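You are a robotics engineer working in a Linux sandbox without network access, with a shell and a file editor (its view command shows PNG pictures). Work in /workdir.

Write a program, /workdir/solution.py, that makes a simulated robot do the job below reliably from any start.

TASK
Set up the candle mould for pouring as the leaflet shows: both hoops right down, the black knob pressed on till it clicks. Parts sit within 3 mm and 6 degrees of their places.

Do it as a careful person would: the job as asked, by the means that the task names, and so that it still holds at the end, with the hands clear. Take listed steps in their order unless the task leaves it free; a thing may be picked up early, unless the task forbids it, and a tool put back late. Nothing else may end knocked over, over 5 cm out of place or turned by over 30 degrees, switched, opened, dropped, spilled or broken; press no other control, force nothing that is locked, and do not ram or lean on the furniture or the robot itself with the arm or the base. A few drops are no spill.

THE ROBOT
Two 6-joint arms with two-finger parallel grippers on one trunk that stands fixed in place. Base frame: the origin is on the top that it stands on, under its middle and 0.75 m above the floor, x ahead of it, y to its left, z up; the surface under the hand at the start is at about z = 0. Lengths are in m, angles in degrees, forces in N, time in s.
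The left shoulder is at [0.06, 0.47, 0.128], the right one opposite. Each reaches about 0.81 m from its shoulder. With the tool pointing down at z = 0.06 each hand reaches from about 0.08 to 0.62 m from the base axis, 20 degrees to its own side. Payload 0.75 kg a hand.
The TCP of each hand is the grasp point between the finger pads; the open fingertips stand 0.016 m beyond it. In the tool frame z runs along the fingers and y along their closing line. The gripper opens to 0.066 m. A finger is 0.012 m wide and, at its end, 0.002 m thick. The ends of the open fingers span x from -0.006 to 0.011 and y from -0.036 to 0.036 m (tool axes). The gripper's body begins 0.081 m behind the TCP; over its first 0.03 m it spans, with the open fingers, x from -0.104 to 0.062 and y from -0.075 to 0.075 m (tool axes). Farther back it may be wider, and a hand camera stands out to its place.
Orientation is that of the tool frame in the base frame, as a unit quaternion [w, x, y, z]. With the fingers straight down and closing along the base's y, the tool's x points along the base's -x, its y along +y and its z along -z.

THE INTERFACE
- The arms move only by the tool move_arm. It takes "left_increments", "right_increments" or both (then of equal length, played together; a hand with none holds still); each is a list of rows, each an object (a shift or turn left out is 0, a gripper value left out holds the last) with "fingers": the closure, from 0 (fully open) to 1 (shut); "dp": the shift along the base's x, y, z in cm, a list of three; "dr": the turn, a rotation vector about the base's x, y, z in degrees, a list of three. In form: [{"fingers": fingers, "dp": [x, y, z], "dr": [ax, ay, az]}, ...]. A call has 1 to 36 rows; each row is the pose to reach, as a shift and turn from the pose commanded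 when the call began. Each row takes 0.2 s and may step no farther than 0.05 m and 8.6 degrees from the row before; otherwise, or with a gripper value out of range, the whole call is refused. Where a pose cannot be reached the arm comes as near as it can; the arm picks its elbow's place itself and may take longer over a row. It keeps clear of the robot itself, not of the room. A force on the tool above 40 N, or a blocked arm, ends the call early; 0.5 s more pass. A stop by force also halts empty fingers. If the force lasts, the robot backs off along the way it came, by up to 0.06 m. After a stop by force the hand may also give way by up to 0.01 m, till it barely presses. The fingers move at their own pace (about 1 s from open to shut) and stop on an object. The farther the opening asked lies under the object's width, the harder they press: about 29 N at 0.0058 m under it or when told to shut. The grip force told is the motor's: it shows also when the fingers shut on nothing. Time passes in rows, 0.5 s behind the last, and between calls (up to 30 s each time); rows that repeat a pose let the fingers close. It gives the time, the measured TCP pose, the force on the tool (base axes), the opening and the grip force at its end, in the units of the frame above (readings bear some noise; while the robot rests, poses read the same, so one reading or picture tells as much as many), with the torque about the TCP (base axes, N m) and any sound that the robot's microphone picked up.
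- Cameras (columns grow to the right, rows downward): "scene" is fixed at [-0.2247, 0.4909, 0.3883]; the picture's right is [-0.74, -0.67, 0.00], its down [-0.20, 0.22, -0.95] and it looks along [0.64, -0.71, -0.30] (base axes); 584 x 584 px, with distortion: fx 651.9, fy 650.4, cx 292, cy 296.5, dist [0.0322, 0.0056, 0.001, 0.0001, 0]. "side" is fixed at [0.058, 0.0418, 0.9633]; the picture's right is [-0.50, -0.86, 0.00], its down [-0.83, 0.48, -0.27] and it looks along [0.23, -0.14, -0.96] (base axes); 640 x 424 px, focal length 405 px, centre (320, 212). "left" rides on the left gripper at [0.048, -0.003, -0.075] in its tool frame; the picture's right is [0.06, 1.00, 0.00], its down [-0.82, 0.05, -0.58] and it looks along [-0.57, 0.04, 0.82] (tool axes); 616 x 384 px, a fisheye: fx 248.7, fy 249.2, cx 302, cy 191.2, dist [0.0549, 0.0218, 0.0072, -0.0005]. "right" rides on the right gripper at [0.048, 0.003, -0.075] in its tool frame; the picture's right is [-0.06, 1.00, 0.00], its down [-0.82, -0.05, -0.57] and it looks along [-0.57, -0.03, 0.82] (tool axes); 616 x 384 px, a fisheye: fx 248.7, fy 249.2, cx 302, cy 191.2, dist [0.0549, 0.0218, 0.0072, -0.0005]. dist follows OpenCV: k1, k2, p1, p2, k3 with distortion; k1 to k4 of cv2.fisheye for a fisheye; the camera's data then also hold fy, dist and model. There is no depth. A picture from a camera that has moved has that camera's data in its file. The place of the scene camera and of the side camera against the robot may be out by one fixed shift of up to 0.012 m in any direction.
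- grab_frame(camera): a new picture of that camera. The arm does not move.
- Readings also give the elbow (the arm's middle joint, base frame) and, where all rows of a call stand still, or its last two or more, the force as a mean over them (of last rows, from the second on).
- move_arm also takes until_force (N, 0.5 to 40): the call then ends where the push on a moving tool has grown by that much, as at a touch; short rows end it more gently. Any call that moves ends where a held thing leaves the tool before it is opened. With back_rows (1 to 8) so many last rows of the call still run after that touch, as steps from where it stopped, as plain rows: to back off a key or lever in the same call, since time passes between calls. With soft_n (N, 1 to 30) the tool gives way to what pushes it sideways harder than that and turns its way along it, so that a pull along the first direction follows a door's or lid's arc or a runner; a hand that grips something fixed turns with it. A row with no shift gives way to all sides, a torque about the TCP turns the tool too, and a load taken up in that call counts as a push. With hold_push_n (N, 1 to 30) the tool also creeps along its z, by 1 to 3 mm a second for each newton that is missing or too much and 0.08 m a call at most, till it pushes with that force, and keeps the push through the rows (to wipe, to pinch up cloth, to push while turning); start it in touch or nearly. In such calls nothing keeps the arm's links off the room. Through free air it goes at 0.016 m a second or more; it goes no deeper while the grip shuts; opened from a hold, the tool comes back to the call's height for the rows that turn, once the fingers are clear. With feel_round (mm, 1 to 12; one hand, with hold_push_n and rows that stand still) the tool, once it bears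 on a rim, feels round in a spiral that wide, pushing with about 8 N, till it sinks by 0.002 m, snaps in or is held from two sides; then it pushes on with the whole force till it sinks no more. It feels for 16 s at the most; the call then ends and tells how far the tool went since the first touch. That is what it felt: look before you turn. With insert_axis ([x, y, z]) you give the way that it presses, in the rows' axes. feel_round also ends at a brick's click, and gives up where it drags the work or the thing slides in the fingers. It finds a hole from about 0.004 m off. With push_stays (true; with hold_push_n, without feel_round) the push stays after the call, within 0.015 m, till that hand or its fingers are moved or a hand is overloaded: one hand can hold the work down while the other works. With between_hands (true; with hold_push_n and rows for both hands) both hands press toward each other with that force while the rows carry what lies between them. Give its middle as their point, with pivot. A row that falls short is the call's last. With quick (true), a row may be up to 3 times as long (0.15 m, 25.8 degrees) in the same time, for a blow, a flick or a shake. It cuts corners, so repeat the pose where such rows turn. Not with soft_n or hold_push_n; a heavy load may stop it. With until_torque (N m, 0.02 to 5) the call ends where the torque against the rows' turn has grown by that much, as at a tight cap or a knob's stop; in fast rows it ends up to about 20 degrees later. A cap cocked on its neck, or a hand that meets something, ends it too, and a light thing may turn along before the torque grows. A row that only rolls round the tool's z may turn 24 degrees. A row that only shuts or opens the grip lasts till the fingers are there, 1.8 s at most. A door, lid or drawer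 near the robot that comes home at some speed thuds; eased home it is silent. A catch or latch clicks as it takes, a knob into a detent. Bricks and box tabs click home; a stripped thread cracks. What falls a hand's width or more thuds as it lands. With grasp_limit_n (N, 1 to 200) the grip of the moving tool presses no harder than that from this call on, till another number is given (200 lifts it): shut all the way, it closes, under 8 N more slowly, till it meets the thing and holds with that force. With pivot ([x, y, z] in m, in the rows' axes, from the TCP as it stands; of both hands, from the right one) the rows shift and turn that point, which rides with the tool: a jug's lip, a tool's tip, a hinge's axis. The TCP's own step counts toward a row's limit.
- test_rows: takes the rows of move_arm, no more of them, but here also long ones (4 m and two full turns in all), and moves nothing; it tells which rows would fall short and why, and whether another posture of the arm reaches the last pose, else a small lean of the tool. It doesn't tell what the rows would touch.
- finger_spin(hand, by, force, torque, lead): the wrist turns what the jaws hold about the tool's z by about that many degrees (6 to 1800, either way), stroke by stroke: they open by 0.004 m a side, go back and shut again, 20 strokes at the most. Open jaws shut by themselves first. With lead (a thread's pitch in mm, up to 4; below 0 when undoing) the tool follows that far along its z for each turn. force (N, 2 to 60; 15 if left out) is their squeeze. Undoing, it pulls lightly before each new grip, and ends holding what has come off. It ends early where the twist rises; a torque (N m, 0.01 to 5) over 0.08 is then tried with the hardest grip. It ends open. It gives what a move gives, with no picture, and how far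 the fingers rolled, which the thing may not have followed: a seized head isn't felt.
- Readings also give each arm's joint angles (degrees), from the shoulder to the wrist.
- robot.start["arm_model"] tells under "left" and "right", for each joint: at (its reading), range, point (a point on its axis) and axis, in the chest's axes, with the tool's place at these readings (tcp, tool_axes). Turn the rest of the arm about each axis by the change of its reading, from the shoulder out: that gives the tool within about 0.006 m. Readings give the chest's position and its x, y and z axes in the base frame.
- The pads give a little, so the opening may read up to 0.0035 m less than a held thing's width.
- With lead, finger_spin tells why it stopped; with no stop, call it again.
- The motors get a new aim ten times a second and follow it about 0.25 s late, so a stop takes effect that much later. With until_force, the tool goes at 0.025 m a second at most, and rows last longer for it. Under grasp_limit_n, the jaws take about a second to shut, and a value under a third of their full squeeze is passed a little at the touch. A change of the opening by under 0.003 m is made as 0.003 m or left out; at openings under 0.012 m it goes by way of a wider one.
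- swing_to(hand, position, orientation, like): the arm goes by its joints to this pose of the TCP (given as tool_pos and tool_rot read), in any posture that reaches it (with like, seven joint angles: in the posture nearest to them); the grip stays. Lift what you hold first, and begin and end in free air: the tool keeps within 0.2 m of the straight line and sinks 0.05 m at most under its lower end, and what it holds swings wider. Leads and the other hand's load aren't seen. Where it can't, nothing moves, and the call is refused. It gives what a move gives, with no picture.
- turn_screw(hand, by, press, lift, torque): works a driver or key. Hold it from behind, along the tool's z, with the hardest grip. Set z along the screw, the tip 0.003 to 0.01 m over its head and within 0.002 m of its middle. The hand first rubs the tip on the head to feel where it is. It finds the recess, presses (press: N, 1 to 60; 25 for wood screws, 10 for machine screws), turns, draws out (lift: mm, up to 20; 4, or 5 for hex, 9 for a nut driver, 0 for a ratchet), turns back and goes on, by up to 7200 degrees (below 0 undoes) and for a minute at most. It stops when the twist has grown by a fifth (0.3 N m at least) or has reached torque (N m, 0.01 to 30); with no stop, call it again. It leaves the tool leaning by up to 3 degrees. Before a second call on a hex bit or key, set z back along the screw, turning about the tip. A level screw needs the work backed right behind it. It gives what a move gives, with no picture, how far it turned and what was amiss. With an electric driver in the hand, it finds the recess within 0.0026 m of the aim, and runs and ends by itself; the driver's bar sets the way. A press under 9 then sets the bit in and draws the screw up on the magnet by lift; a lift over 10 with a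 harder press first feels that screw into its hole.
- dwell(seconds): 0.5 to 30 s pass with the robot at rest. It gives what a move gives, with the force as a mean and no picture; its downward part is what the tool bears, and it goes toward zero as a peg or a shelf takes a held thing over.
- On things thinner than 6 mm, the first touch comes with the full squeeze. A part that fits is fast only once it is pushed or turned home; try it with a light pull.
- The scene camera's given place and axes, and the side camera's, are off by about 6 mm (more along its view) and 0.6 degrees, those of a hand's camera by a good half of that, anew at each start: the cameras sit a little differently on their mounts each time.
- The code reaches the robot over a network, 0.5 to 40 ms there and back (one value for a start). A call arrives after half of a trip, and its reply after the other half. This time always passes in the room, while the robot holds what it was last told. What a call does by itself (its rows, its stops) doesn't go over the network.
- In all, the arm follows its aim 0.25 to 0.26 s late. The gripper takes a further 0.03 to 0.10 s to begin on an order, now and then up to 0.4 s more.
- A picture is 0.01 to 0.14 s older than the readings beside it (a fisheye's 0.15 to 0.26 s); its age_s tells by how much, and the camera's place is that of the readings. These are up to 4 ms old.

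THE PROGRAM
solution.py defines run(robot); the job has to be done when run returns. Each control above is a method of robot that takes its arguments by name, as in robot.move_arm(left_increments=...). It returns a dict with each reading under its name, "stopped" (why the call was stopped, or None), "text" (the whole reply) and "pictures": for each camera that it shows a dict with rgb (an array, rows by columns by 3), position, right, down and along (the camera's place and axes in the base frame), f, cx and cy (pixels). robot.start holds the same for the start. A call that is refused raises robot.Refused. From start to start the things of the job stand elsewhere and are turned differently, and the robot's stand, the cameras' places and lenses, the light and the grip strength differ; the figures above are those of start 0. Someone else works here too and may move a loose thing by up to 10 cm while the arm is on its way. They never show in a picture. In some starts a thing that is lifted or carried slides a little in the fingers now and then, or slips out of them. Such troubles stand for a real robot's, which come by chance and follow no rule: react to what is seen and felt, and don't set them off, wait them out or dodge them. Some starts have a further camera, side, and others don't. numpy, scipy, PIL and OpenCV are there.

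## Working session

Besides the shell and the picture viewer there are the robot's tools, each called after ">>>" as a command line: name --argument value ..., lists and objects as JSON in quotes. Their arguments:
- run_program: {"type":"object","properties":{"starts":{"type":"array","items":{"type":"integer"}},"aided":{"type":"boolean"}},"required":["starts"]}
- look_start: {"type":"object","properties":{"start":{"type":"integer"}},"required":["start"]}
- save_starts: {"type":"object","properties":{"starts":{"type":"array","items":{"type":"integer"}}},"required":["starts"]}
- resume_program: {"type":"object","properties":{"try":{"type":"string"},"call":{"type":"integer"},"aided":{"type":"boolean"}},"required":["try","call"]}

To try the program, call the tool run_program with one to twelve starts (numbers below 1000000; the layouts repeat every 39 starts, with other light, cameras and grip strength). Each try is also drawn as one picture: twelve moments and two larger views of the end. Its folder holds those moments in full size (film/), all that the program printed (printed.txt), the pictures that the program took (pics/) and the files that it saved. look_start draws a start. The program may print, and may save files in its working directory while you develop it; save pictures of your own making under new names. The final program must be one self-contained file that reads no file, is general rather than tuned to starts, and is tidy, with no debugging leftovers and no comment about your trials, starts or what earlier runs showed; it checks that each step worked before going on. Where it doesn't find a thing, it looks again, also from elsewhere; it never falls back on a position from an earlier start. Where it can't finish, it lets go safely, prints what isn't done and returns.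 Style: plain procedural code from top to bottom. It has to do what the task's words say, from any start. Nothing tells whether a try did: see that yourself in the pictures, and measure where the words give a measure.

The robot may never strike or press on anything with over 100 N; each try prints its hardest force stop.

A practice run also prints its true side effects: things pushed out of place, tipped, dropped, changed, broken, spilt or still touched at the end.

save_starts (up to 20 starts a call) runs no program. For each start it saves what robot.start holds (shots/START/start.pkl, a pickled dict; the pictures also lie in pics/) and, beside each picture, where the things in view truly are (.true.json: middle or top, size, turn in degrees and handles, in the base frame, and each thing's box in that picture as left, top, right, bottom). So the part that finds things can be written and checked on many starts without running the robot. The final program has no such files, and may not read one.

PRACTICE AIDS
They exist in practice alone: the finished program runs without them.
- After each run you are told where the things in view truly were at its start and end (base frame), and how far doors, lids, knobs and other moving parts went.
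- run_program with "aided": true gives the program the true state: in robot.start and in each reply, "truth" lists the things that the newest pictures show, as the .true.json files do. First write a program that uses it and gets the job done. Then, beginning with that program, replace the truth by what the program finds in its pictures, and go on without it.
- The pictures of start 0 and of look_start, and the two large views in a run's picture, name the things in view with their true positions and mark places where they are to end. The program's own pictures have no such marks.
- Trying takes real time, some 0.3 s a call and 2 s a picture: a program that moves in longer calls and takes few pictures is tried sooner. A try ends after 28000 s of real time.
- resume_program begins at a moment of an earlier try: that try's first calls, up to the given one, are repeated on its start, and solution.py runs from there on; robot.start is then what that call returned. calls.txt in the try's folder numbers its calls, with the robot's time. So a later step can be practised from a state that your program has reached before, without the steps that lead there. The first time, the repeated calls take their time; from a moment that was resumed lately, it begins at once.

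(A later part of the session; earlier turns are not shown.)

```bash
cd /workdir; python3 - <<'E'
import json,glob,pickle
for i in range(39):
    s=pickle.load(open(f'shots/{i}/start.pkl','rb'))
    th={}
    L=[]
    for f in glob.glob(f'shots/{i}/pics/*.true.json'):
        for t in json.load(open(f))['things']:
            if 'centre' not in t: print(t); continue
            key=(t['name'],tuple(t['centre']))
            th[key]=t
    print(i,len(s['pictures']),s['left_tool_pos'],s['right_tool_pos'], s['arm_model']['left']['point'][1],s['chest position'])
    print('   ',' | '.join(f"{k[0].replace('mould ','').split()[-1] if 'hoop' not in k[0] else k[0][:2]} {k[1][0]*1000:.0f},{k[1][1]*1000:.0f} {t.get('yaw',999):.0f}" for k,t in sorted(th.items())))
print(set((t['name'],tuple(t['size']),tuple(t.get('foot_top_z',[]))) for i in range(39) for f in glob.glob(f'shots/{i}/pics/*.true.json') for t in json.load(open(f))['things'] if 'size' in t))
E
```

```text
0 4 [0.2871, 0.0095, 0.219] [0.3882, -0.4296, 0.2461] [0.06, 0.47, 0.0] [-0.0001, 0.0, 0.128]
    bar 448,-342 -111 | la 222,-214 58 | base 365,-115 -90 | half 254,129 -46 | half 293,3 -43 | board 385,-115 -90 | leaflet 669,-105 -91 | collar 499,-246 115 | sm 319,-229 71 | knob 396,182 13 | pin 486,-127 5
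1 4 [0.3963, 0.4688, 0.2968] [0.2829, -0.3089, 0.3035] [0.06, 0.47, 0.0] [0.0001, -0.0002, 0.128]
    finial 410,-260 -90 | bar 436,-467 -50 | t-shirt 542,545 -89 | t-shirt 545,550 -91 | la 198,-299 -140 | base 315,-215 -90 | half 196,-203 141 | half 286,71 -8 | board 335,-215 -90 | leaflet 620,-215 -90 | candle 410,-180 -90 | collar 436,-230 -32 | sm 176,-390 -95 | towel 372,400 999 | knob 407,62 -43 | pin 430,-9 -45
2 4 [0.3958, 0.4713, 0.2658] [0.29, -0.3577, 0.2743] [0.06, 0.47, 0.0] [-0.0001, 0.0002, 0.128]
    bar 365,-483 36 | la 285,-300 -175 | base 365,-165 -90 | half 235,39 13 | half 263,-62 -158 | board 385,-165 -90 | collar 428,-269 -151 | sm 266,-425 -177 | towel 422,450 999 | knob 436,116 73 | pin 342,-77 -175
3 4 [0.3959, 0.4688, 0.2556] [0.3119, -0.439, 0.2632] [0.06, 0.47, 0.0] [0.0002, 0.0, 0.1279]
    bar 373,-430 30 | la 175,-257 175 | base 315,-115 -90 | half 178,77 162 | half 179,-29 -88 | board 335,-115 -90 | collar 475,-74 -166 | sm 232,-402 128 | towel 372,500 999 | knob 353,123 -122 | pin 435,-157 83
4 4 [0.3946, 0.469, 0.2022] [0.2896, -0.3033, 0.3373] [0.06, 0.47, 0.0] [0.0001, -0.0001, 0.1279]
    bar 459,-421 -122 | la 277,-217 93 | base 365,-115 -90 | half 246,10 124 | half 246,159 -64 | board 385,-115 -90 | collar 503,-304 73 | sm 353,-376 144 | towel 422,500 999 | knob 396,186 12 | pin 419,-256 161
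5 4 [0.2876, -0.0002, 0.2193] [0.2951, -0.2979, 0.3508] [0.06, 0.47, 0.0] [-0.0001, 0.0001, 0.1279]
    bar 493,-370 52 | board 575,-115 -90 | la 315,-245 -90 | base 365,-115 -90 | half 277,102 164 | half 330,63 96 | board 385,-115 -90 | leaflet 670,-115 -90 | collar 513,-196 -60 | sm 230,-316 3 | knob 385,119 63 | pin 488,-29 -169
6 4 [0.2872, 0.005, 0.2193] [0.2925, -0.2998, 0.3219] [0.06, 0.47, 0.0] [-0.0002, 0.0001, 0.1279]
    bar 408,-423 145 | la 237,-302 91 | base 365,-115 -90 | half 233,2 -101 | half 318,170 142 | board 385,-115 -90 | leaflet 670,-115 -90 | collar 510,-229 -155 | sm 314,-362 179 | knob 413,146 -54 | pin 521,16 25
7 4 [0.2868, 0.0227, 0.2195] [0.2978, -0.2946, 0.3401] [0.06, 0.47, 0.0] [0.0002, -0.0002, 0.1281]
    finial 460,-160 -90 | bar 470,-398 124 | la 303,-223 61 | base 365,-115 -90 | half 224,30 82 | half 257,-131 175 | board 385,-115 -90 | leaflet 670,-115 -90 | candle 460,-80 -90 | collar 468,-222 100 | sm 243,-350 -18 | knob 485,149 -12 | pin 487,64 135
8 4 [0.2877, 0.013, 0.2193] [0.3233, -0.266, 0.28] [0.06, 0.47, 0.0] [0.0, -0.0, 0.128]
    finial 460,-160 -90 | bar 507,-375 -115 | la 239,-226 -177 | base 365,-115 -90 | half 268,-91 -31 | half 343,145 -169 | board 385,-115 -90 | leaflet 670,-115 -90 | collar 508,-55 -27 | sm 223,-322 -83 | knob 416,209 41 | pin 498,78 35
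9 4 [0.2877, -0.0009, 0.2197] [0.4263, -0.4127, 0.2499] [0.06, 0.47, 0.0] [-0.0, 0.0, 0.1281]
    bar 365,-340 -90 | la 186,-308 107 | base 315,-115 -90 | half 170,-85 -40 | half 210,151 -57 | board 335,-115 -90 | leaflet 620,-115 -90 | collar 442,-266 -56 | sm 298,-421 -40 | knob 357,128 82 | pin 474,-29 27
10 4 [0.2876, -0.0047, 0.2209] [0.2432, -0.3727, 0.2804] [0.06, 0.47, 0.0] [0.0, -0.0, 0.128]
    bar 487,-407 -19 | la 247,-251 -62 | base 365,-115 -90 | half 260,-170 -138 | half 267,96 179 | board 385,-115 -90 | leaflet 670,-115 -90 | collar 504,-294 -173 | sm 319,-396 -42 | knob 429,167 12 | pin 360,107 40
11 4 [0.3501, 0.04, 0.2192] [0.299, -0.333, 0.2742] [0.06, 0.47, 0.0] [-0.0, 0.0001, 0.128]
    bar 448,-398 -32 | la 302,-303 92 | base 365,-115 -90 | half 238,154 -34 | half 291,-10 -176 | board 385,-115 -90 | leaflet 670,-115 -90 | collar 479,-105 -24 | sm 293,-393 88 | knob 389,172 163 | pin 397,50 -178
12 4 [0.2875, 0.0006, 0.2195] [0.3533, -0.4425, 0.3328] [0.06, 0.47, 0.0] [-0.0003, 0.0002, 0.1279]
    bar 459,-395 -117 | la 313,-272 -170 | base 365,-115 -90 | half 217,-10 -24 | half 289,131 -128 | board 385,-115 -90 | leaflet 667,-97 -90 | collar 448,-290 -84 | sm 222,-310 -156 | knob 468,194 98 | pin 481,-80 82
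13 4 [0.3965, 0.469, 0.2972] [0.3181, -0.3547, 0.3044] [0.06, 0.47, 0.0] [-0.0001, -0.0, 0.1281]
    bar 416,-433 93 | la 265,-219 -70 | base 365,-115 -90 | half 227,-83 172 | half 233,-150 95 | board 385,-115 -90 | collar 477,-87 91 | sm 243,-337 145 | towel 421,500 999 | knob 371,206 87 | pin 469,62 -19
14 4 [0.3951, 0.4718, 0.2025] [0.2817, -0.31, 0.3435] [0.06, 0.47, 0.0] [0.0, 0.0, 0.128]
    bar 429,-433 -26 | la 232,-221 19 | base 365,-115 -90 | half 248,-105 140 | half 277,103 -87 | board 385,-115 -90 | collar 522,-224 72 | sm 321,-289 -96 | towel 422,500 999 | knob 413,201 61 | pin 307,41 -119
15 4 [0.3942, 0.4688, 0.2016] [0.2697, -0.3205, 0.343] [0.06, 0.47, 0.0] [-0.0, -0.0, 0.128]
    bar 395,-381 29 | board 525,-115 -90 | la 224,-229 -154 | base 315,-115 -90 | half 181,-81 165 | half 299,156 -75 | board 335,-115 -90 | candle 410,-80 -90 | collar 475,-149 83 | sm 291,-376 48 | towel 371,500 999 | knob 369,167 98 | pin 403,-61 4
16 4 [0.3945, 0.4689, 0.2019] [0.2925, -0.3482, 0.3216] [0.06, 0.47, 0.0] [-0.0, -0.0001, 0.128]
    finial 460,-160 -90 | bar 428,-367 145 | la 219,-214 -23 | base 365,-115 -90 | half 270,123 -144 | half 324,-247 -78 | board 385,-115 -90 | collar 501,-247 116 | sm 237,-393 -173 | towel 421,500 999 | knob 428,143 14 | pin 387,-240 -72
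17 4 [0.3958, 0.4698, 0.272] [0.3663, -0.4416, 0.2785] [0.06, 0.47, 0.0] [-0.0001, -0.0001, 0.1279]
    bar 491,-450 28 | la 241,-265 150 | base 365,-215 -90 | half 234,-77 139 | half 328,68 -25 | board 385,-215 -90 | leaflet 670,-215 -90 | collar 499,-216 163 | sm 282,-456 163 | towel 422,400 999 | knob 477,68 -4 | pin 520,-75 177
18 4 [0.3962, 0.4683, 0.2928] [0.3179, -0.2727, 0.2996] [0.06, 0.47, 0.0] [0.0001, -0.0, 0.1282]
    finial 410,-160 -90 | bar 376,-405 151 | t-shirt 542,645 -89 | board 525,-115 -90 | la 265,-245 -90 | base 315,-115 -90 | half 187,1 89 | half 202,122 29 | board 335,-115 -90 | leaflet 620,-115 -90 | candle 410,-80 -90 | collar 454,40 -167 | sm 173,-266 -138 | towel 371,500 999 | knob 320,202 -33 | pin 326,64 -171
19 4 [0.2871, 0.0185, 0.2196] [0.3652, -0.4331, 0.2749] [0.06, 0.47, 0.0] [-0.0002, -0.0001, 0.128]
    bar 425,-383 69 | la 281,-245 -114 | base 365,-115 -90 | half 264,33 1 | half 334,128 52 | board 385,-115 -90 | leaflet 670,-115 -90 | collar 489,-49 -18 | sm 349,-347 20 | knob 393,112 104 | pin 379,14 1
20 4 [0.2876, -0.0016, 0.2198] [0.2652, -0.408, 0.3452] [0.06, 0.47, 0.0] [-0.0, 0.0, 0.128]
    bar 437,-413 -13 | la 274,-241 -117 | base 365,-115 -90 | half 227,75 -90 | half 304,-10 122 | board 385,-115 -90 | leaflet 670,-115 -90 | collar 487,-340 -72 | sm 254,-374 -36 | knob 361,167 -130 | pin 489,-216 -119
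21 4 [0.3489, 0.0502, 0.2196] [0.318, -0.2724, 0.3164] [0.06, 0.47, 0.0] [0.0001, 0.0001, 0.128]
    finial 460,-160 -90 | bar 466,-374 -145 | la 229,-237 154 | base 365,-115 -90 | half 224,-123 -169 | half 330,165 -107 | board 385,-115 -90 | leaflet 670,-115 -90 | candle 460,-80 -90 | collar 468,-178 101 | sm 260,-363 131 | knob 453,186 -25 | pin 487,25 -35
22 4 [0.2869, 0.0161, 0.2194] [0.3757, -0.3329, 0.2557] [0.06, 0.47, 0.0] [-0.0001, -0.0001, 0.1281]
    bar 457,-415 -83 | la 243,-197 145 | base 365,-115 -90 | half 243,42 73 | half 263,-45 28 | board 385,-115 -90 | leaflet 670,-115 -90 | collar 486,-113 -61 | sm 273,-314 -19 | knob 361,168 -149 | pin 544,19 -93
23 4 [0.3939, 0.4693, 0.2016] [0.3073, -0.4047, 0.3088] [0.06, 0.47, 0.0] [0.0003, -0.0002, 0.1279]
    bar 394,-410 -48 | la 289,-256 -173 | base 365,-115 -90 | half 250,165 -12 | half 294,-6 -122 | board 385,-115 -90 | collar 514,47 -93 | sm 315,-335 -90 | towel 421,500 999 | knob 400,167 47 | pin 471,-171 -125
24 4 [0.2869, 0.0185, 0.2195] [0.3999, -0.3789, 0.2471] [0.06, 0.47, 0.0] [0.0, -0.0, 0.128]
    bar 445,-432 135 | la 238,-160 8 | base 365,-115 -90 | half 272,-63 -3 | half 281,120 -177 | board 385,-115 -90 | leaflet 670,-115 -90 | collar 517,45 -9 | sm 259,-346 59 | knob 437,156 -86 | pin 433,88 95
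25 4 [0.3945, 0.4702, 0.2015] [0.2641, -0.3633, 0.3067] [0.06, 0.47, 0.0] [-0.0001, -0.0001, 0.128]
    bar 329,-349 -148 | la 203,-233 -98 | base 315,-115 -90 | half 201,-109 64 | half 204,-18 -133 | board 335,-115 -90 | collar 446,-138 -112 | sm 221,-333 -164 | towel 371,500 999 | knob 351,176 123 | pin 343,-5 -47
26 4 [0.3521, 0.0312, 0.2193] [0.3651, -0.3143, 0.2568] [0.06, 0.47, 0.0] [-0.0, -0.0001, 0.1281]
    bar 458,-358 -40 | la 225,-250 162 | base 365,-115 -90 | half 271,37 -154 | half 276,-22 122 | board 385,-115 -90 | leaflet 668,-148 -90 | collar 463,-260 66 | sm 235,-340 88 | knob 444,189 149 | pin 516,1 -110
27 4 [0.3942, 0.4696, 0.2024] [0.3275, -0.3945, 0.3291] [0.06, 0.47, 0.0] [0.0001, 0.0001, 0.128]
    finial 460,-160 -90 | bar 363,-423 119 | la 257,-201 -30 | base 365,-115 -90 | half 272,-21 -126 | half 307,54 -76 | board 385,-115 -90 | collar 485,-62 -151 | sm 238,-366 -143 | towel 422,500 999 | knob 479,134 -63 | pin 522,-185 -170
28 4 [0.3956, 0.4717, 0.2594] [0.3612, -0.4063, 0.2663] [0.06, 0.47, 0.0] [0.0, 0.0001, 0.1279]
    bar 466,-415 -150 | la 248,-279 86 | base 365,-115 -90 | half 215,63 -27 | half 320,175 136 | board 385,-115 -90 | collar 410,-229 -54 | sm 273,-416 -180 | towel 422,500 999 | knob 387,110 32 | pin 528,-137 25
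29 4 [0.3946, 0.472, 0.2024] [0.2889, -0.3034, 0.3231] [0.06, 0.47, 0.0] [0.0001, 0.0001, 0.1279]
    bar 447,-381 155 | la 320,-266 11 | base 365,-115 -90 | half 229,-214 -55 | half 344,185 -48 | board 385,-115 -90 | collar 527,13 98 | sm 247,-348 -146 | towel 422,500 999 | knob 488,173 -178 | pin 525,-93 57
30 4 [0.3946, 0.469, 0.2019] [0.2886, -0.3773, 0.3425] [0.06, 0.47, 0.0] [0.0, 0.0001, 0.1279]
    finial 460,-160 -90 | bar 453,-425 53 | la 272,-294 140 | base 365,-115 -90 | half 225,103 -5 | half 291,63 -54 | board 385,-115 -90 | collar 503,-226 -124 | sm 277,-418 -111 | towel 421,500 999 | knob 360,133 144 | pin 362,22 -10
31 4 [0.3956, 0.4704, 0.2449] [0.3223, -0.3975, 0.2504] [0.06, 0.47, 0.0] [0.0, -0.0, 0.1281]
    bar 353,-443 93 | la 181,-218 76 | base 315,-165 -90 | half 189,-29 111 | half 200,-131 -81 | board 335,-165 -90 | leaflet 620,-165 -90 | collar 440,-147 -110 | sm 191,-366 157 | towel 372,450 999 | knob 319,144 29 | pin 291,23 87
32 4 [0.3501, 0.0413, 0.2193] [0.3306, -0.2562, 0.2569] [0.06, 0.47, 0.0] [0.0, 0.0, 0.128]
    finial 460,-160 -90 | bar 460,-373 -38 | la 234,-180 104 | base 365,-115 -90 | half 235,-66 27 | half 335,204 -103 | board 385,-115 -90 | leaflet 670,-115 -90 | collar 440,-228 -114 | sm 258,-266 33 | knob 484,139 156 | pin 459,-108 29
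33 4 [0.3944, 0.4691, 0.2019] [0.3112, -0.4191, 0.3397] [0.06, 0.47, 0.0] [0.0, -0.0001, 0.128]
    bar 374,-445 -137 | la 256,-248 -160 | base 365,-165 -90 | half 232,12 -144 | half 299,28 19 | board 385,-165 -90 | collar 514,-249 -84 | sm 247,-396 161 | towel 422,450 999 | knob 468,122 -114 | pin 483,-155 139
34 4 [0.2875, 0.0201, 0.2197] [0.3788, -0.418, 0.2511] [0.06, 0.47, 0.0] [-0.0001, -0.0001, 0.1279]
    bar 449,-395 -115 | la 270,-239 -145 | base 365,-115 -90 | half 251,-75 119 | half 279,181 0 | board 385,-115 -90 | leaflet 670,-115 -90 | collar 491,82 172 | sm 276,-357 -170 | knob 405,149 166 | pin 473,-91 -162
35 4 [0.396, 0.469, 0.2826] [0.3577, -0.4511, 0.289] [0.06, 0.47, 0.0] [-0.0, 0.0001, 0.128]
    bar 467,-392 -125 | la 307,-303 -112 | base 365,-115 -90 | half 256,-72 92 | half 328,62 -93 | board 385,-115 -90 | collar 484,-106 50 | sm 302,-424 -27 | towel 421,500 999 | knob 387,122 -81 | pin 485,-16 8
36 4 [0.3943, 0.4694, 0.2018] [0.3207, -0.4874, 0.3515] [0.06, 0.47, 0.0] [-0.0001, 0.0001, 0.128]
    bar 475,-394 -113 | la 301,-218 76 | half 250,23 91 | half 260,90 34 | collar 497,-236 -62 | sm 304,-387 85 | towel 421,500 999 | knob 464,172 -149 | pin 379,-268 180
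37 4 [0.2879, -0.0033, 0.2194] [0.348, -0.2848, 0.2851] [0.06, 0.47, 0.0] [0.0, -0.0001, 0.1281]
    bar 442,-360 88 | la 248,-179 83 | base 365,-115 -90 | half 229,77 121 | half 278,149 87 | board 385,-115 -90 | leaflet 670,-115 -90 | collar 484,-64 61 | sm 322,-296 138 | knob 358,158 14 | pin 362,-24 100
38 4 [0.3945, 0.4707, 0.2023] [0.3082, -0.284, 0.3245] [0.06, 0.47, 0.0] [-0.0001, 0.0001, 0.1279]
    finial 460,-160 -90 | bar 384,-366 50 | la 279,-243 -168 | base 365,-115 -90 | half 233,49 -140 | half 233,118 -156 | board 385,-115 -90 | candle 460,-80 -90 | collar 438,-265 -128 | sm 262,-326 117 | towel 421,500 999 | knob 465,209 -80 | pin 437,104 81
{('wick pin', (0.035, 0.035, 0.156), (0.002, 0.101)), ('folded pink t-shirt', (0.189, 0.229, 0.021), (0.668, 0.693)), ('centring bar', (0.066, 0.016, 0.014), (0.009, 0.031)), ('small hoop', (0.053, 0.053, 0.016), (0.009, 0.025)), ('lantern kit board', (0.76, 0.34, 0.023), (0.65, 0.673)), ('ball finial', (0.021, 0.021, 0.026), (0.659, 0.685)), ('wick knob', (0.02, 0.02, 0.021), (0.009, 0.03)), ('folded pink t-shirt', (0.189, 0.229, 0.021), (0.648, 0.672)), ('large hoop', (0.057, 0.057, 0.016), (0.009, 0.025)), ('centring bar', (0.066, 0.016, 0.014), (0.009, 0.023)), ('mould kit board', (0.76, 0.34, 0.022), (0.0, 0.022)), ('wick pin', (0.035, 0.035, 0.156), (0.009, 0.165)), ('pillar candle', (0.036, 0.036, 0.071), (0.659, 0.73)), ('mould base', (0.104, 0.104, 0.026), (0.009, 0.035)), ('pouring collar', (0.058, 0.058, 0.028), (0.009, 0.037)), ('centring bar', (0.066, 0.016, 0.014), (0.016, 0.03)), ('wick pin', (0.035, 0.035, 0.156), (-0.009, 0.048)), ('mould leaflet', (0.42, 0.193, 0.265), (0.0, 0.265)), ('mould half', (0.023, 0.046, 0.1), (0.009, 0.109)), ('centring bar', (0.066, 0.016, 0.014), (0.009, 0.032))}
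```

```bash
cd /workdir; python3 - <<'E'
from PIL import Image
im=Image.open('/workdir/shots/2/pics/000_scene.png').crop((320,50,584,400)); im=im.resize((im.width*4,im.height*4),Image.LANCZOS); im.save('pics/leaf2.png')
ims=[Image.open(f'/workdir/shots/{i}/pics/000_side.png') for i in range(12)]
W=Image.new('RGB',(3*640,4*424))
for k,im in enumerate(ims):
    W.paste(im,((k%3)*640,(k//3)*424))
W.save('/workdir/pics/m_side.png')
E
```

```text
(no output)
```

View /workdir/pics/leaf2.png

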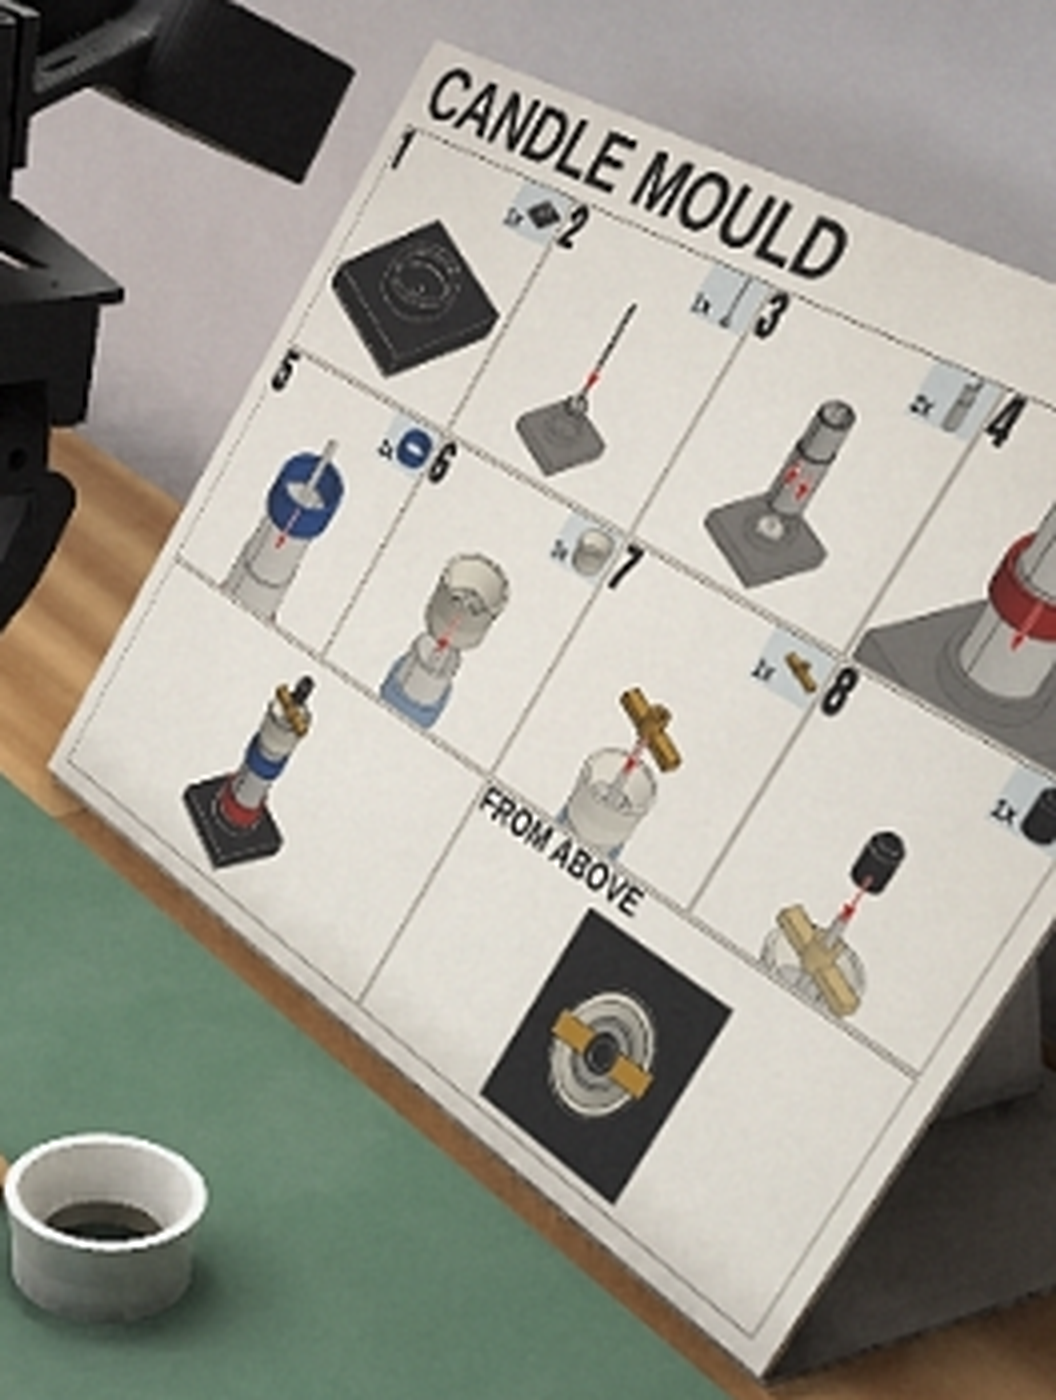

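View /workdir/pics/m_side.png

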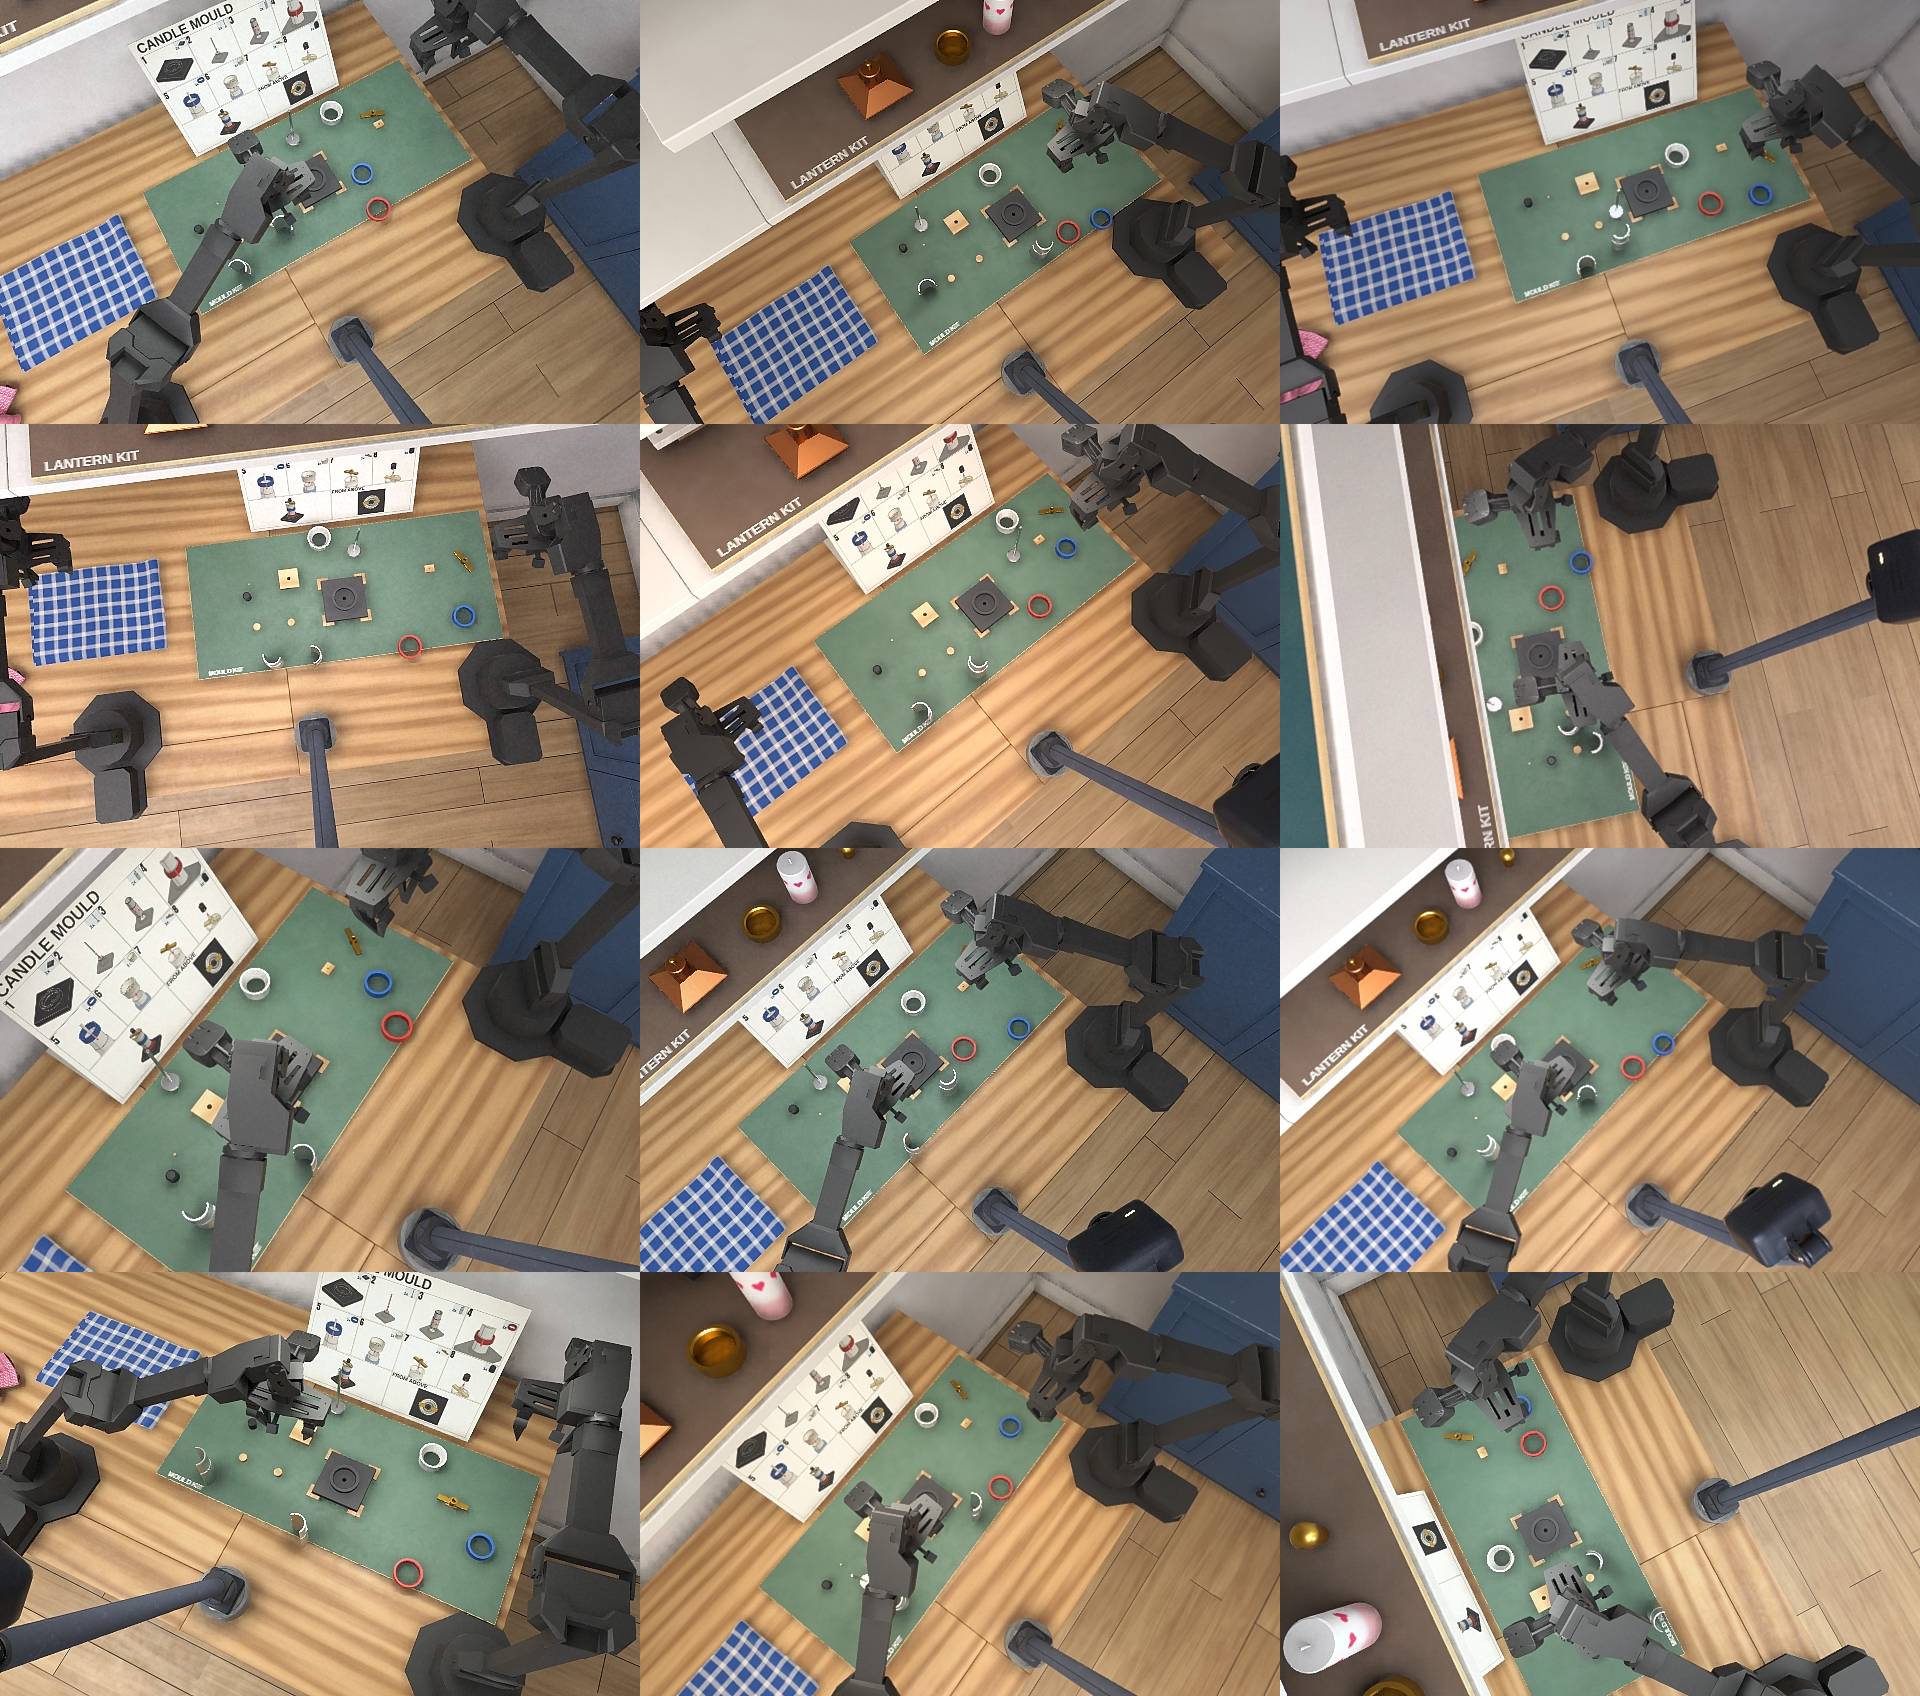

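```bash
cd /workdir; python3 - <<'E'
import json,glob,pickle
for i in range(39):
    th={}
    for f in glob.glob(f'shots/{i}/pics/*.true.json'):
        for t in json.load(open(f))['things']:
            key=(t['name'],tuple(t['centre']))
            th[key]=t
    for k,t in th.items():
        if t.get('tilt',0)!=0 or (t['name']=='centring bar' and t['foot_top_z'][0]!=0.009) or set(t)-{'name','centre','size','yaw','tilt','foot_top_z','box'}: print(i,t)
E
```

```text
1 {'name': 'tea towel', 'centre': [0.372, 0.4, 0.003], 'corners': [[0.254, 0.562, 0.001], [0.254, 0.235, 0.001], [0.482, 0.236, 0.002], [0.486, 0.567, 0.001]], 'top_z': 0.016, 'own_corners': [[0.486, 0.567, 0.001], [0.481, 0.565, 0.003], [0.482, 0.559, 0.004], [0.482, 0.554, 0.006]], 'lies_open': 0.26, 'box': [92, -32, 371, 147]}
2 {'name': 'tea towel', 'centre': [0.422, 0.45, 0.003], 'corners': [[0.304, 0.612, 0.001], [0.304, 0.285, 0.001], [0.532, 0.286, 0.002], [0.536, 0.617, 0.001]], 'top_z': 0.016, 'own_corners': [[0.536, 0.617, 0.001], [0.531, 0.615, 0.003], [0.532, 0.609, 0.004], [0.532, 0.604, 0.006]], 'lies_open': 0.26, 'box': [159, 9, 440, 182]}
3 {'name': 'tea towel', 'centre': [0.372, 0.5, 0.003], 'corners': [[0.255, 0.662, 0.001], [0.254, 0.334, 0.001], [0.482, 0.336, 0.002], [0.486, 0.667, 0.001]], 'top_z': 0.016, 'own_corners': [[0.486, 0.667, 0.001], [0.481, 0.665, 0.003], [0.482, 0.658, 0.004], [0.482, 0.654, 0.006]], 'lies_open': 0.26, 'box': [173, -30, 477, 163]}
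4 {'name': 'tea towel', 'centre': [0.422, 0.5, 0.003], 'corners': [[0.305, 0.662, 0.001], [0.304, 0.334, 0.001], [0.532, 0.336, 0.002], [0.536, 0.667, 0.001]], 'top_z': 0.016, 'own_corners': [[0.536, 0.667, 0.001], [0.531, 0.665, 0.003], [0.532, 0.658, 0.004], [0.532, 0.654, 0.006]], 'lies_open': 0.26, 'box': [140, -19, 491, 196]}
9 {'name': 'centring bar', 'centre': [0.365, -0.34, 0.023], 'size': [0.066, 0.016, 0.014], 'yaw': -90.0, 'tilt': 0, 'foot_top_z': [0.016, 0.03], 'box': [50, 114, 89, 136]}
13 {'name': 'tea towel', 'centre': [0.421, 0.5, 0.003], 'corners': [[0.304, 0.662, 0.001], [0.304, 0.335, 0.001], [0.532, 0.336, 0.002], [0.536, 0.667, 0.001]], 'top_z': 0.016, 'own_corners': [[0.536, 0.667, 0.001], [0.531, 0.665, 0.003], [0.532, 0.659, 0.004], [0.532, 0.654, 0.006]], 'lies_open': 0.26, 'box': [187, 4, 449, 160]}
14 {'name': 'wick pin', 'centre': [0.307, 0.041, 0.02], 'size': [0.035, 0.035, 0.156], 'yaw': -119.0, 'tilt': 96, 'foot_top_z': [-0.009, 0.048], 'box': [-4, 25, 34, 85]}
14 {'name': 'tea towel', 'centre': [0.422, 0.5, 0.003], 'corners': [[0.305, 0.662, 0.001], [0.304, 0.334, 0.001], [0.532, 0.336, 0.002], [0.536, 0.667, 0.001]], 'top_z': 0.016, 'own_corners': [[0.536, 0.667, 0.001], [0.531, 0.665, 0.003], [0.532, 0.658, 0.004], [0.532, 0.654, 0.006]], 'lies_open': 0.26, 'box': [169, -5, 502, 203]}
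15 {'name': 'tea towel', 'centre': [0.371, 0.5, 0.003], 'corners': [[0.254, 0.662, 0.001], [0.254, 0.335, 0.001], [0.482, 0.336, 0.002], [0.486, 0.667, 0.001]], 'top_z': 0.016, 'own_corners': [[0.486, 0.667, 0.001], [0.481, 0.665, 0.003], [0.482, 0.659, 0.004], [0.482, 0.654, 0.006]], 'lies_open': 0.26, 'box': [105, -62, 510, 158]}
16 {'name': 'centring bar', 'centre': [0.428, -0.367, 0.02], 'size': [0.066, 0.016, 0.014], 'yaw': 145.0, 'tilt': 11, 'foot_top_z': [0.009, 0.032]}
16 {'name': 'tea towel', 'centre': [0.421, 0.5, 0.003], 'corners': [[0.304, 0.662, 0.001], [0.304, 0.335, 0.001], [0.532, 0.336, 0.002], [0.536, 0.667, 0.001]], 'top_z': 0.016, 'own_corners': [[0.536, 0.667, 0.001], [0.531, 0.665, 0.003], [0.532, 0.659, 0.004], [0.532, 0.654, 0.006]], 'lies_open': 0.26, 'box': [147, -5, 488, 201]}
17 {'name': 'tea towel', 'centre': [0.422, 0.4, 0.003], 'corners': [[0.304, 0.562, 0.001], [0.304, 0.235, 0.001], [0.532, 0.236, 0.002], [0.536, 0.567, 0.001]], 'top_z': 0.016, 'own_corners': [[0.536, 0.567, 0.001], [0.531, 0.565, 0.003], [0.532, 0.559, 0.004], [0.532, 0.554, 0.006]], 'lies_open': 0.26, 'box': [105, -10, 394, 168]}
18 {'name': 'tea towel', 'centre': [0.371, 0.5, 0.003], 'corners': [[0.254, 0.662, 0.001], [0.254, 0.335, 0.001], [0.482, 0.336, 0.002], [0.486, 0.667, 0.001]], 'top_z': 0.016, 'own_corners': [[0.486, 0.667, 0.001], [0.481, 0.665, 0.003], [0.482, 0.659, 0.004], [0.482, 0.654, 0.006]], 'lies_open': 0.26, 'box': [157, -29, 447, 137]}
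22 {'name': 'wick pin', 'centre': [0.544, 0.019, 0.051], 'size': [0.035, 0.035, 0.156], 'yaw': -93.0, 'tilt': 67, 'foot_top_z': [0.002, 0.101], 'box': [275, 224, 300, 315]}
23 {'name': 'tea towel', 'centre': [0.421, 0.5, 0.003], 'corners': [[0.304, 0.662, 0.001], [0.304, 0.335, 0.001], [0.532, 0.336, 0.002], [0.536, 0.667, 0.001]], 'top_z': 0.016, 'own_corners': [[0.536, 0.667, 0.001], [0.531, 0.665, 0.003], [0.532, 0.659, 0.004], [0.532, 0.654, 0.006]], 'lies_open': 0.26, 'box': [144, -1, 494, 193]}
25 {'name': 'centring bar', 'centre': [0.329, -0.349, 0.02], 'size': [0.066, 0.016, 0.014], 'yaw': -148.0, 'tilt': 7, 'foot_top_z': [0.009, 0.031]}
25 {'name': 'tea towel', 'centre': [0.371, 0.5, 0.003], 'corners': [[0.254, 0.662, 0.001], [0.254, 0.335, 0.001], [0.482, 0.336, 0.002], [0.486, 0.667, 0.001]], 'top_z': 0.016, 'own_corners': [[0.486, 0.667, 0.001], [0.481, 0.665, 0.003], [0.482, 0.659, 0.004], [0.482, 0.654, 0.006]], 'lies_open': 0.26, 'box': [135, -39, 513, 169]}
27 {'name': 'tea towel', 'centre': [0.422, 0.5, 0.003], 'corners': [[0.305, 0.662, 0.001], [0.304, 0.334, 0.001], [0.532, 0.336, 0.002], [0.536, 0.667, 0.001]], 'top_z': 0.016, 'own_corners': [[0.536, 0.667, 0.001], [0.531, 0.665, 0.003], [0.532, 0.658, 0.004], [0.532, 0.654, 0.006]], 'lies_open': 0.26, 'box': [149, -9, 505, 190]}
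28 {'name': 'tea towel', 'centre': [0.422, 0.5, 0.003], 'corners': [[0.305, 0.662, 0.001], [0.304, 0.334, 0.001], [0.532, 0.336, 0.002], [0.536, 0.667, 0.001]], 'top_z': 0.016, 'own_corners': [[0.536, 0.667, 0.001], [0.531, 0.665, 0.003], [0.532, 0.658, 0.004], [0.532, 0.654, 0.006]], 'lies_open': 0.26, 'box': [191, 1, 479, 175]}
29 {'name': 'tea towel', 'centre': [0.422, 0.5, 0.003], 'corners': [[0.305, 0.662, 0.001], [0.304, 0.334, 0.001], [0.532, 0.336, 0.002], [0.536, 0.667, 0.001]], 'top_z': 0.016, 'own_corners': [[0.536, 0.667, 0.001], [0.531, 0.665, 0.003], [0.532, 0.658, 0.004], [0.532, 0.654, 0.006]], 'lies_open': 0.26, 'box': [158, -5, 512, 186]}
30 {'name': 'tea towel', 'centre': [0.421, 0.5, 0.003], 'corners': [[0.304, 0.662, 0.001], [0.304, 0.335, 0.001], [0.532, 0.336, 0.002], [0.536, 0.667, 0.001]], 'top_z': 0.016, 'own_corners': [[0.536, 0.667, 0.001], [0.531, 0.665, 0.003], [0.532, 0.659, 0.004], [0.532, 0.654, 0.006]], 'lies_open': 0.26, 'box': [143, 5, 483, 194]}
31 {'name': 'tea towel', 'centre': [0.372, 0.45, 0.003], 'corners': [[0.255, 0.612, 0.001], [0.254, 0.284, 0.001], [0.482, 0.286, 0.002], [0.486, 0.617, 0.001]], 'top_z': 0.016, 'own_corners': [[0.486, 0.617, 0.001], [0.481, 0.615, 0.003], [0.482, 0.608, 0.004], [0.482, 0.604, 0.006]], 'lies_open': 0.26, 'box': [134, -22, 460, 159]}
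32 {'name': 'wick pin', 'centre': [0.459, -0.108, 0.02], 'size': [0.035, 0.035, 0.156], 'yaw': 29.0, 'tilt': 96, 'foot_top_z': [-0.009, 0.048], 'box': [222, 154, 253, 182]}
33 {'name': 'tea towel', 'centre': [0.422, 0.45, 0.003], 'corners': [[0.304, 0.612, 0.001], [0.304, 0.285, 0.001], [0.532, 0.286, 0.002], [0.536, 0.617, 0.001]], 'top_z': 0.016, 'own_corners': [[0.536, 0.617, 0.001], [0.531, 0.615, 0.003], [0.532, 0.609, 0.004], [0.532, 0.604, 0.006]], 'lies_open': 0.26, 'box': [113, 0, 461, 198]}
35 {'name': 'tea towel', 'centre': [0.421, 0.5, 0.003], 'corners': [[0.304, 0.662, 0.001], [0.304, 0.335, 0.001], [0.532, 0.336, 0.002], [0.536, 0.667, 0.001]], 'top_z': 0.016, 'own_corners': [[0.536, 0.667, 0.001], [0.531, 0.665, 0.003], [0.532, 0.659, 0.004], [0.532, 0.654, 0.006]], 'lies_open': 0.26, 'box': [181, -3, 461, 167]}
36 {'name': 'tea towel', 'centre': [0.421, 0.5, 0.003], 'corners': [[0.304, 0.662, 0.001], [0.304, 0.335, 0.001], [0.532, 0.336, 0.002], [0.536, 0.667, 0.001]], 'top_z': 0.016, 'own_corners': [[0.536, 0.667, 0.001], [0.531, 0.665, 0.003], [0.532, 0.659, 0.004], [0.532, 0.654, 0.006]], 'lies_open': 0.26, 'box': [163, 4, 496, 199]}
38 {'name': 'centring bar', 'centre': [0.384, -0.366, 0.02], 'size': [0.066, 0.016, 0.014], 'yaw': 50.0, 'tilt': 9, 'foot_top_z': [0.009, 0.031]}
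38 {'name': 'tea towel', 'centre': [0.421, 0.5, 0.003], 'corners': [[0.304, 0.662, 0.001], [0.304, 0.335, 0.001], [0.532, 0.336, 0.002], [0.536, 0.667, 0.001]], 'top_z': 0.016, 'own_corners': [[0.536, 0.667, 0.001], [0.531, 0.665, 0.003], [0.532, 0.659, 0.004], [0.532, 0.654, 0.006]], 'lies_open': 0.26, 'box': [169, 12, 496, 205]}
```

>>> look_start --start 36

```text
t: 0.0
left_tool_pos: [0.3943, 0.4694, 0.2018]
left_tool_rot: [-0.01, 0.002, 1.0, 0.001]
left_contact_force: [0.8, 0.7, -0.2]
left_wrist_torque: [0.02, 0.0, 0.02]
left_opening: 0.0659
left_gripper_force: 0.1
left_joint angles: [0.2, -3.7, 0.0, 99.4, -0.1, 85.5, -0.1]
left_elbow: [0.0999, 0.4702, 0.4313]
right_tool_pos: [0.3207, -0.4874, 0.3515]
right_tool_rot: [-0.009, 0.0, 1.0, 0.0]
right_contact_force: [-0.1, 0.5, -0.3]
right_wrist_torque: [-0.03, 0.02, 0.03]
right_opening: 0.0659
right_gripper_force: 0.1
right_joint angles: [-3.8, -13.3, 0.0, 80.2, -0.1, 114.1, -3.8]
right_elbow: [0.0491, -0.469, 0.4341]
chest position: [-0.0001, 0.0001, 0.128]
chest axes: [[1.0, 0.0004, 0.0], [-0.0004, 1.0, 0.0], [0.0, 0.0, 1.0]]
pictures: runs/003_start36/pics/000_scene.png, runs/003_start36/pics/000_right.png, runs/003_start36/pics/000_left.png, runs/003_start36/pics/000_side.png
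```

```bash
cd /workdir; python3 - <<'E'
from PIL import Image
W=Image.new('RGB',(3*640,3*584))
for k,i in enumerate([14,22,32]):
    W.paste(Image.open(f'shots/{i}/pics/000_scene.png'),(k*640,0))
    W.paste(Image.open(f'shots/{i}/pics/000_side.png'),(k*640,584))
for k,i in enumerate([16,25,38]):
    W.paste(Image.open(f'shots/{i}/pics/000_right.png'),(k*640,584+424))
for k,i in enumerate([9,25,38]):
    W.paste(Image.open(f'shots/{i}/pics/000_left.png' if i!=9 else f'shots/9/pics/000_right.png'),(k*640,584+424+384))
W.save('/workdir/pics/m_odd.png')
E
```

```text
(no output)
```

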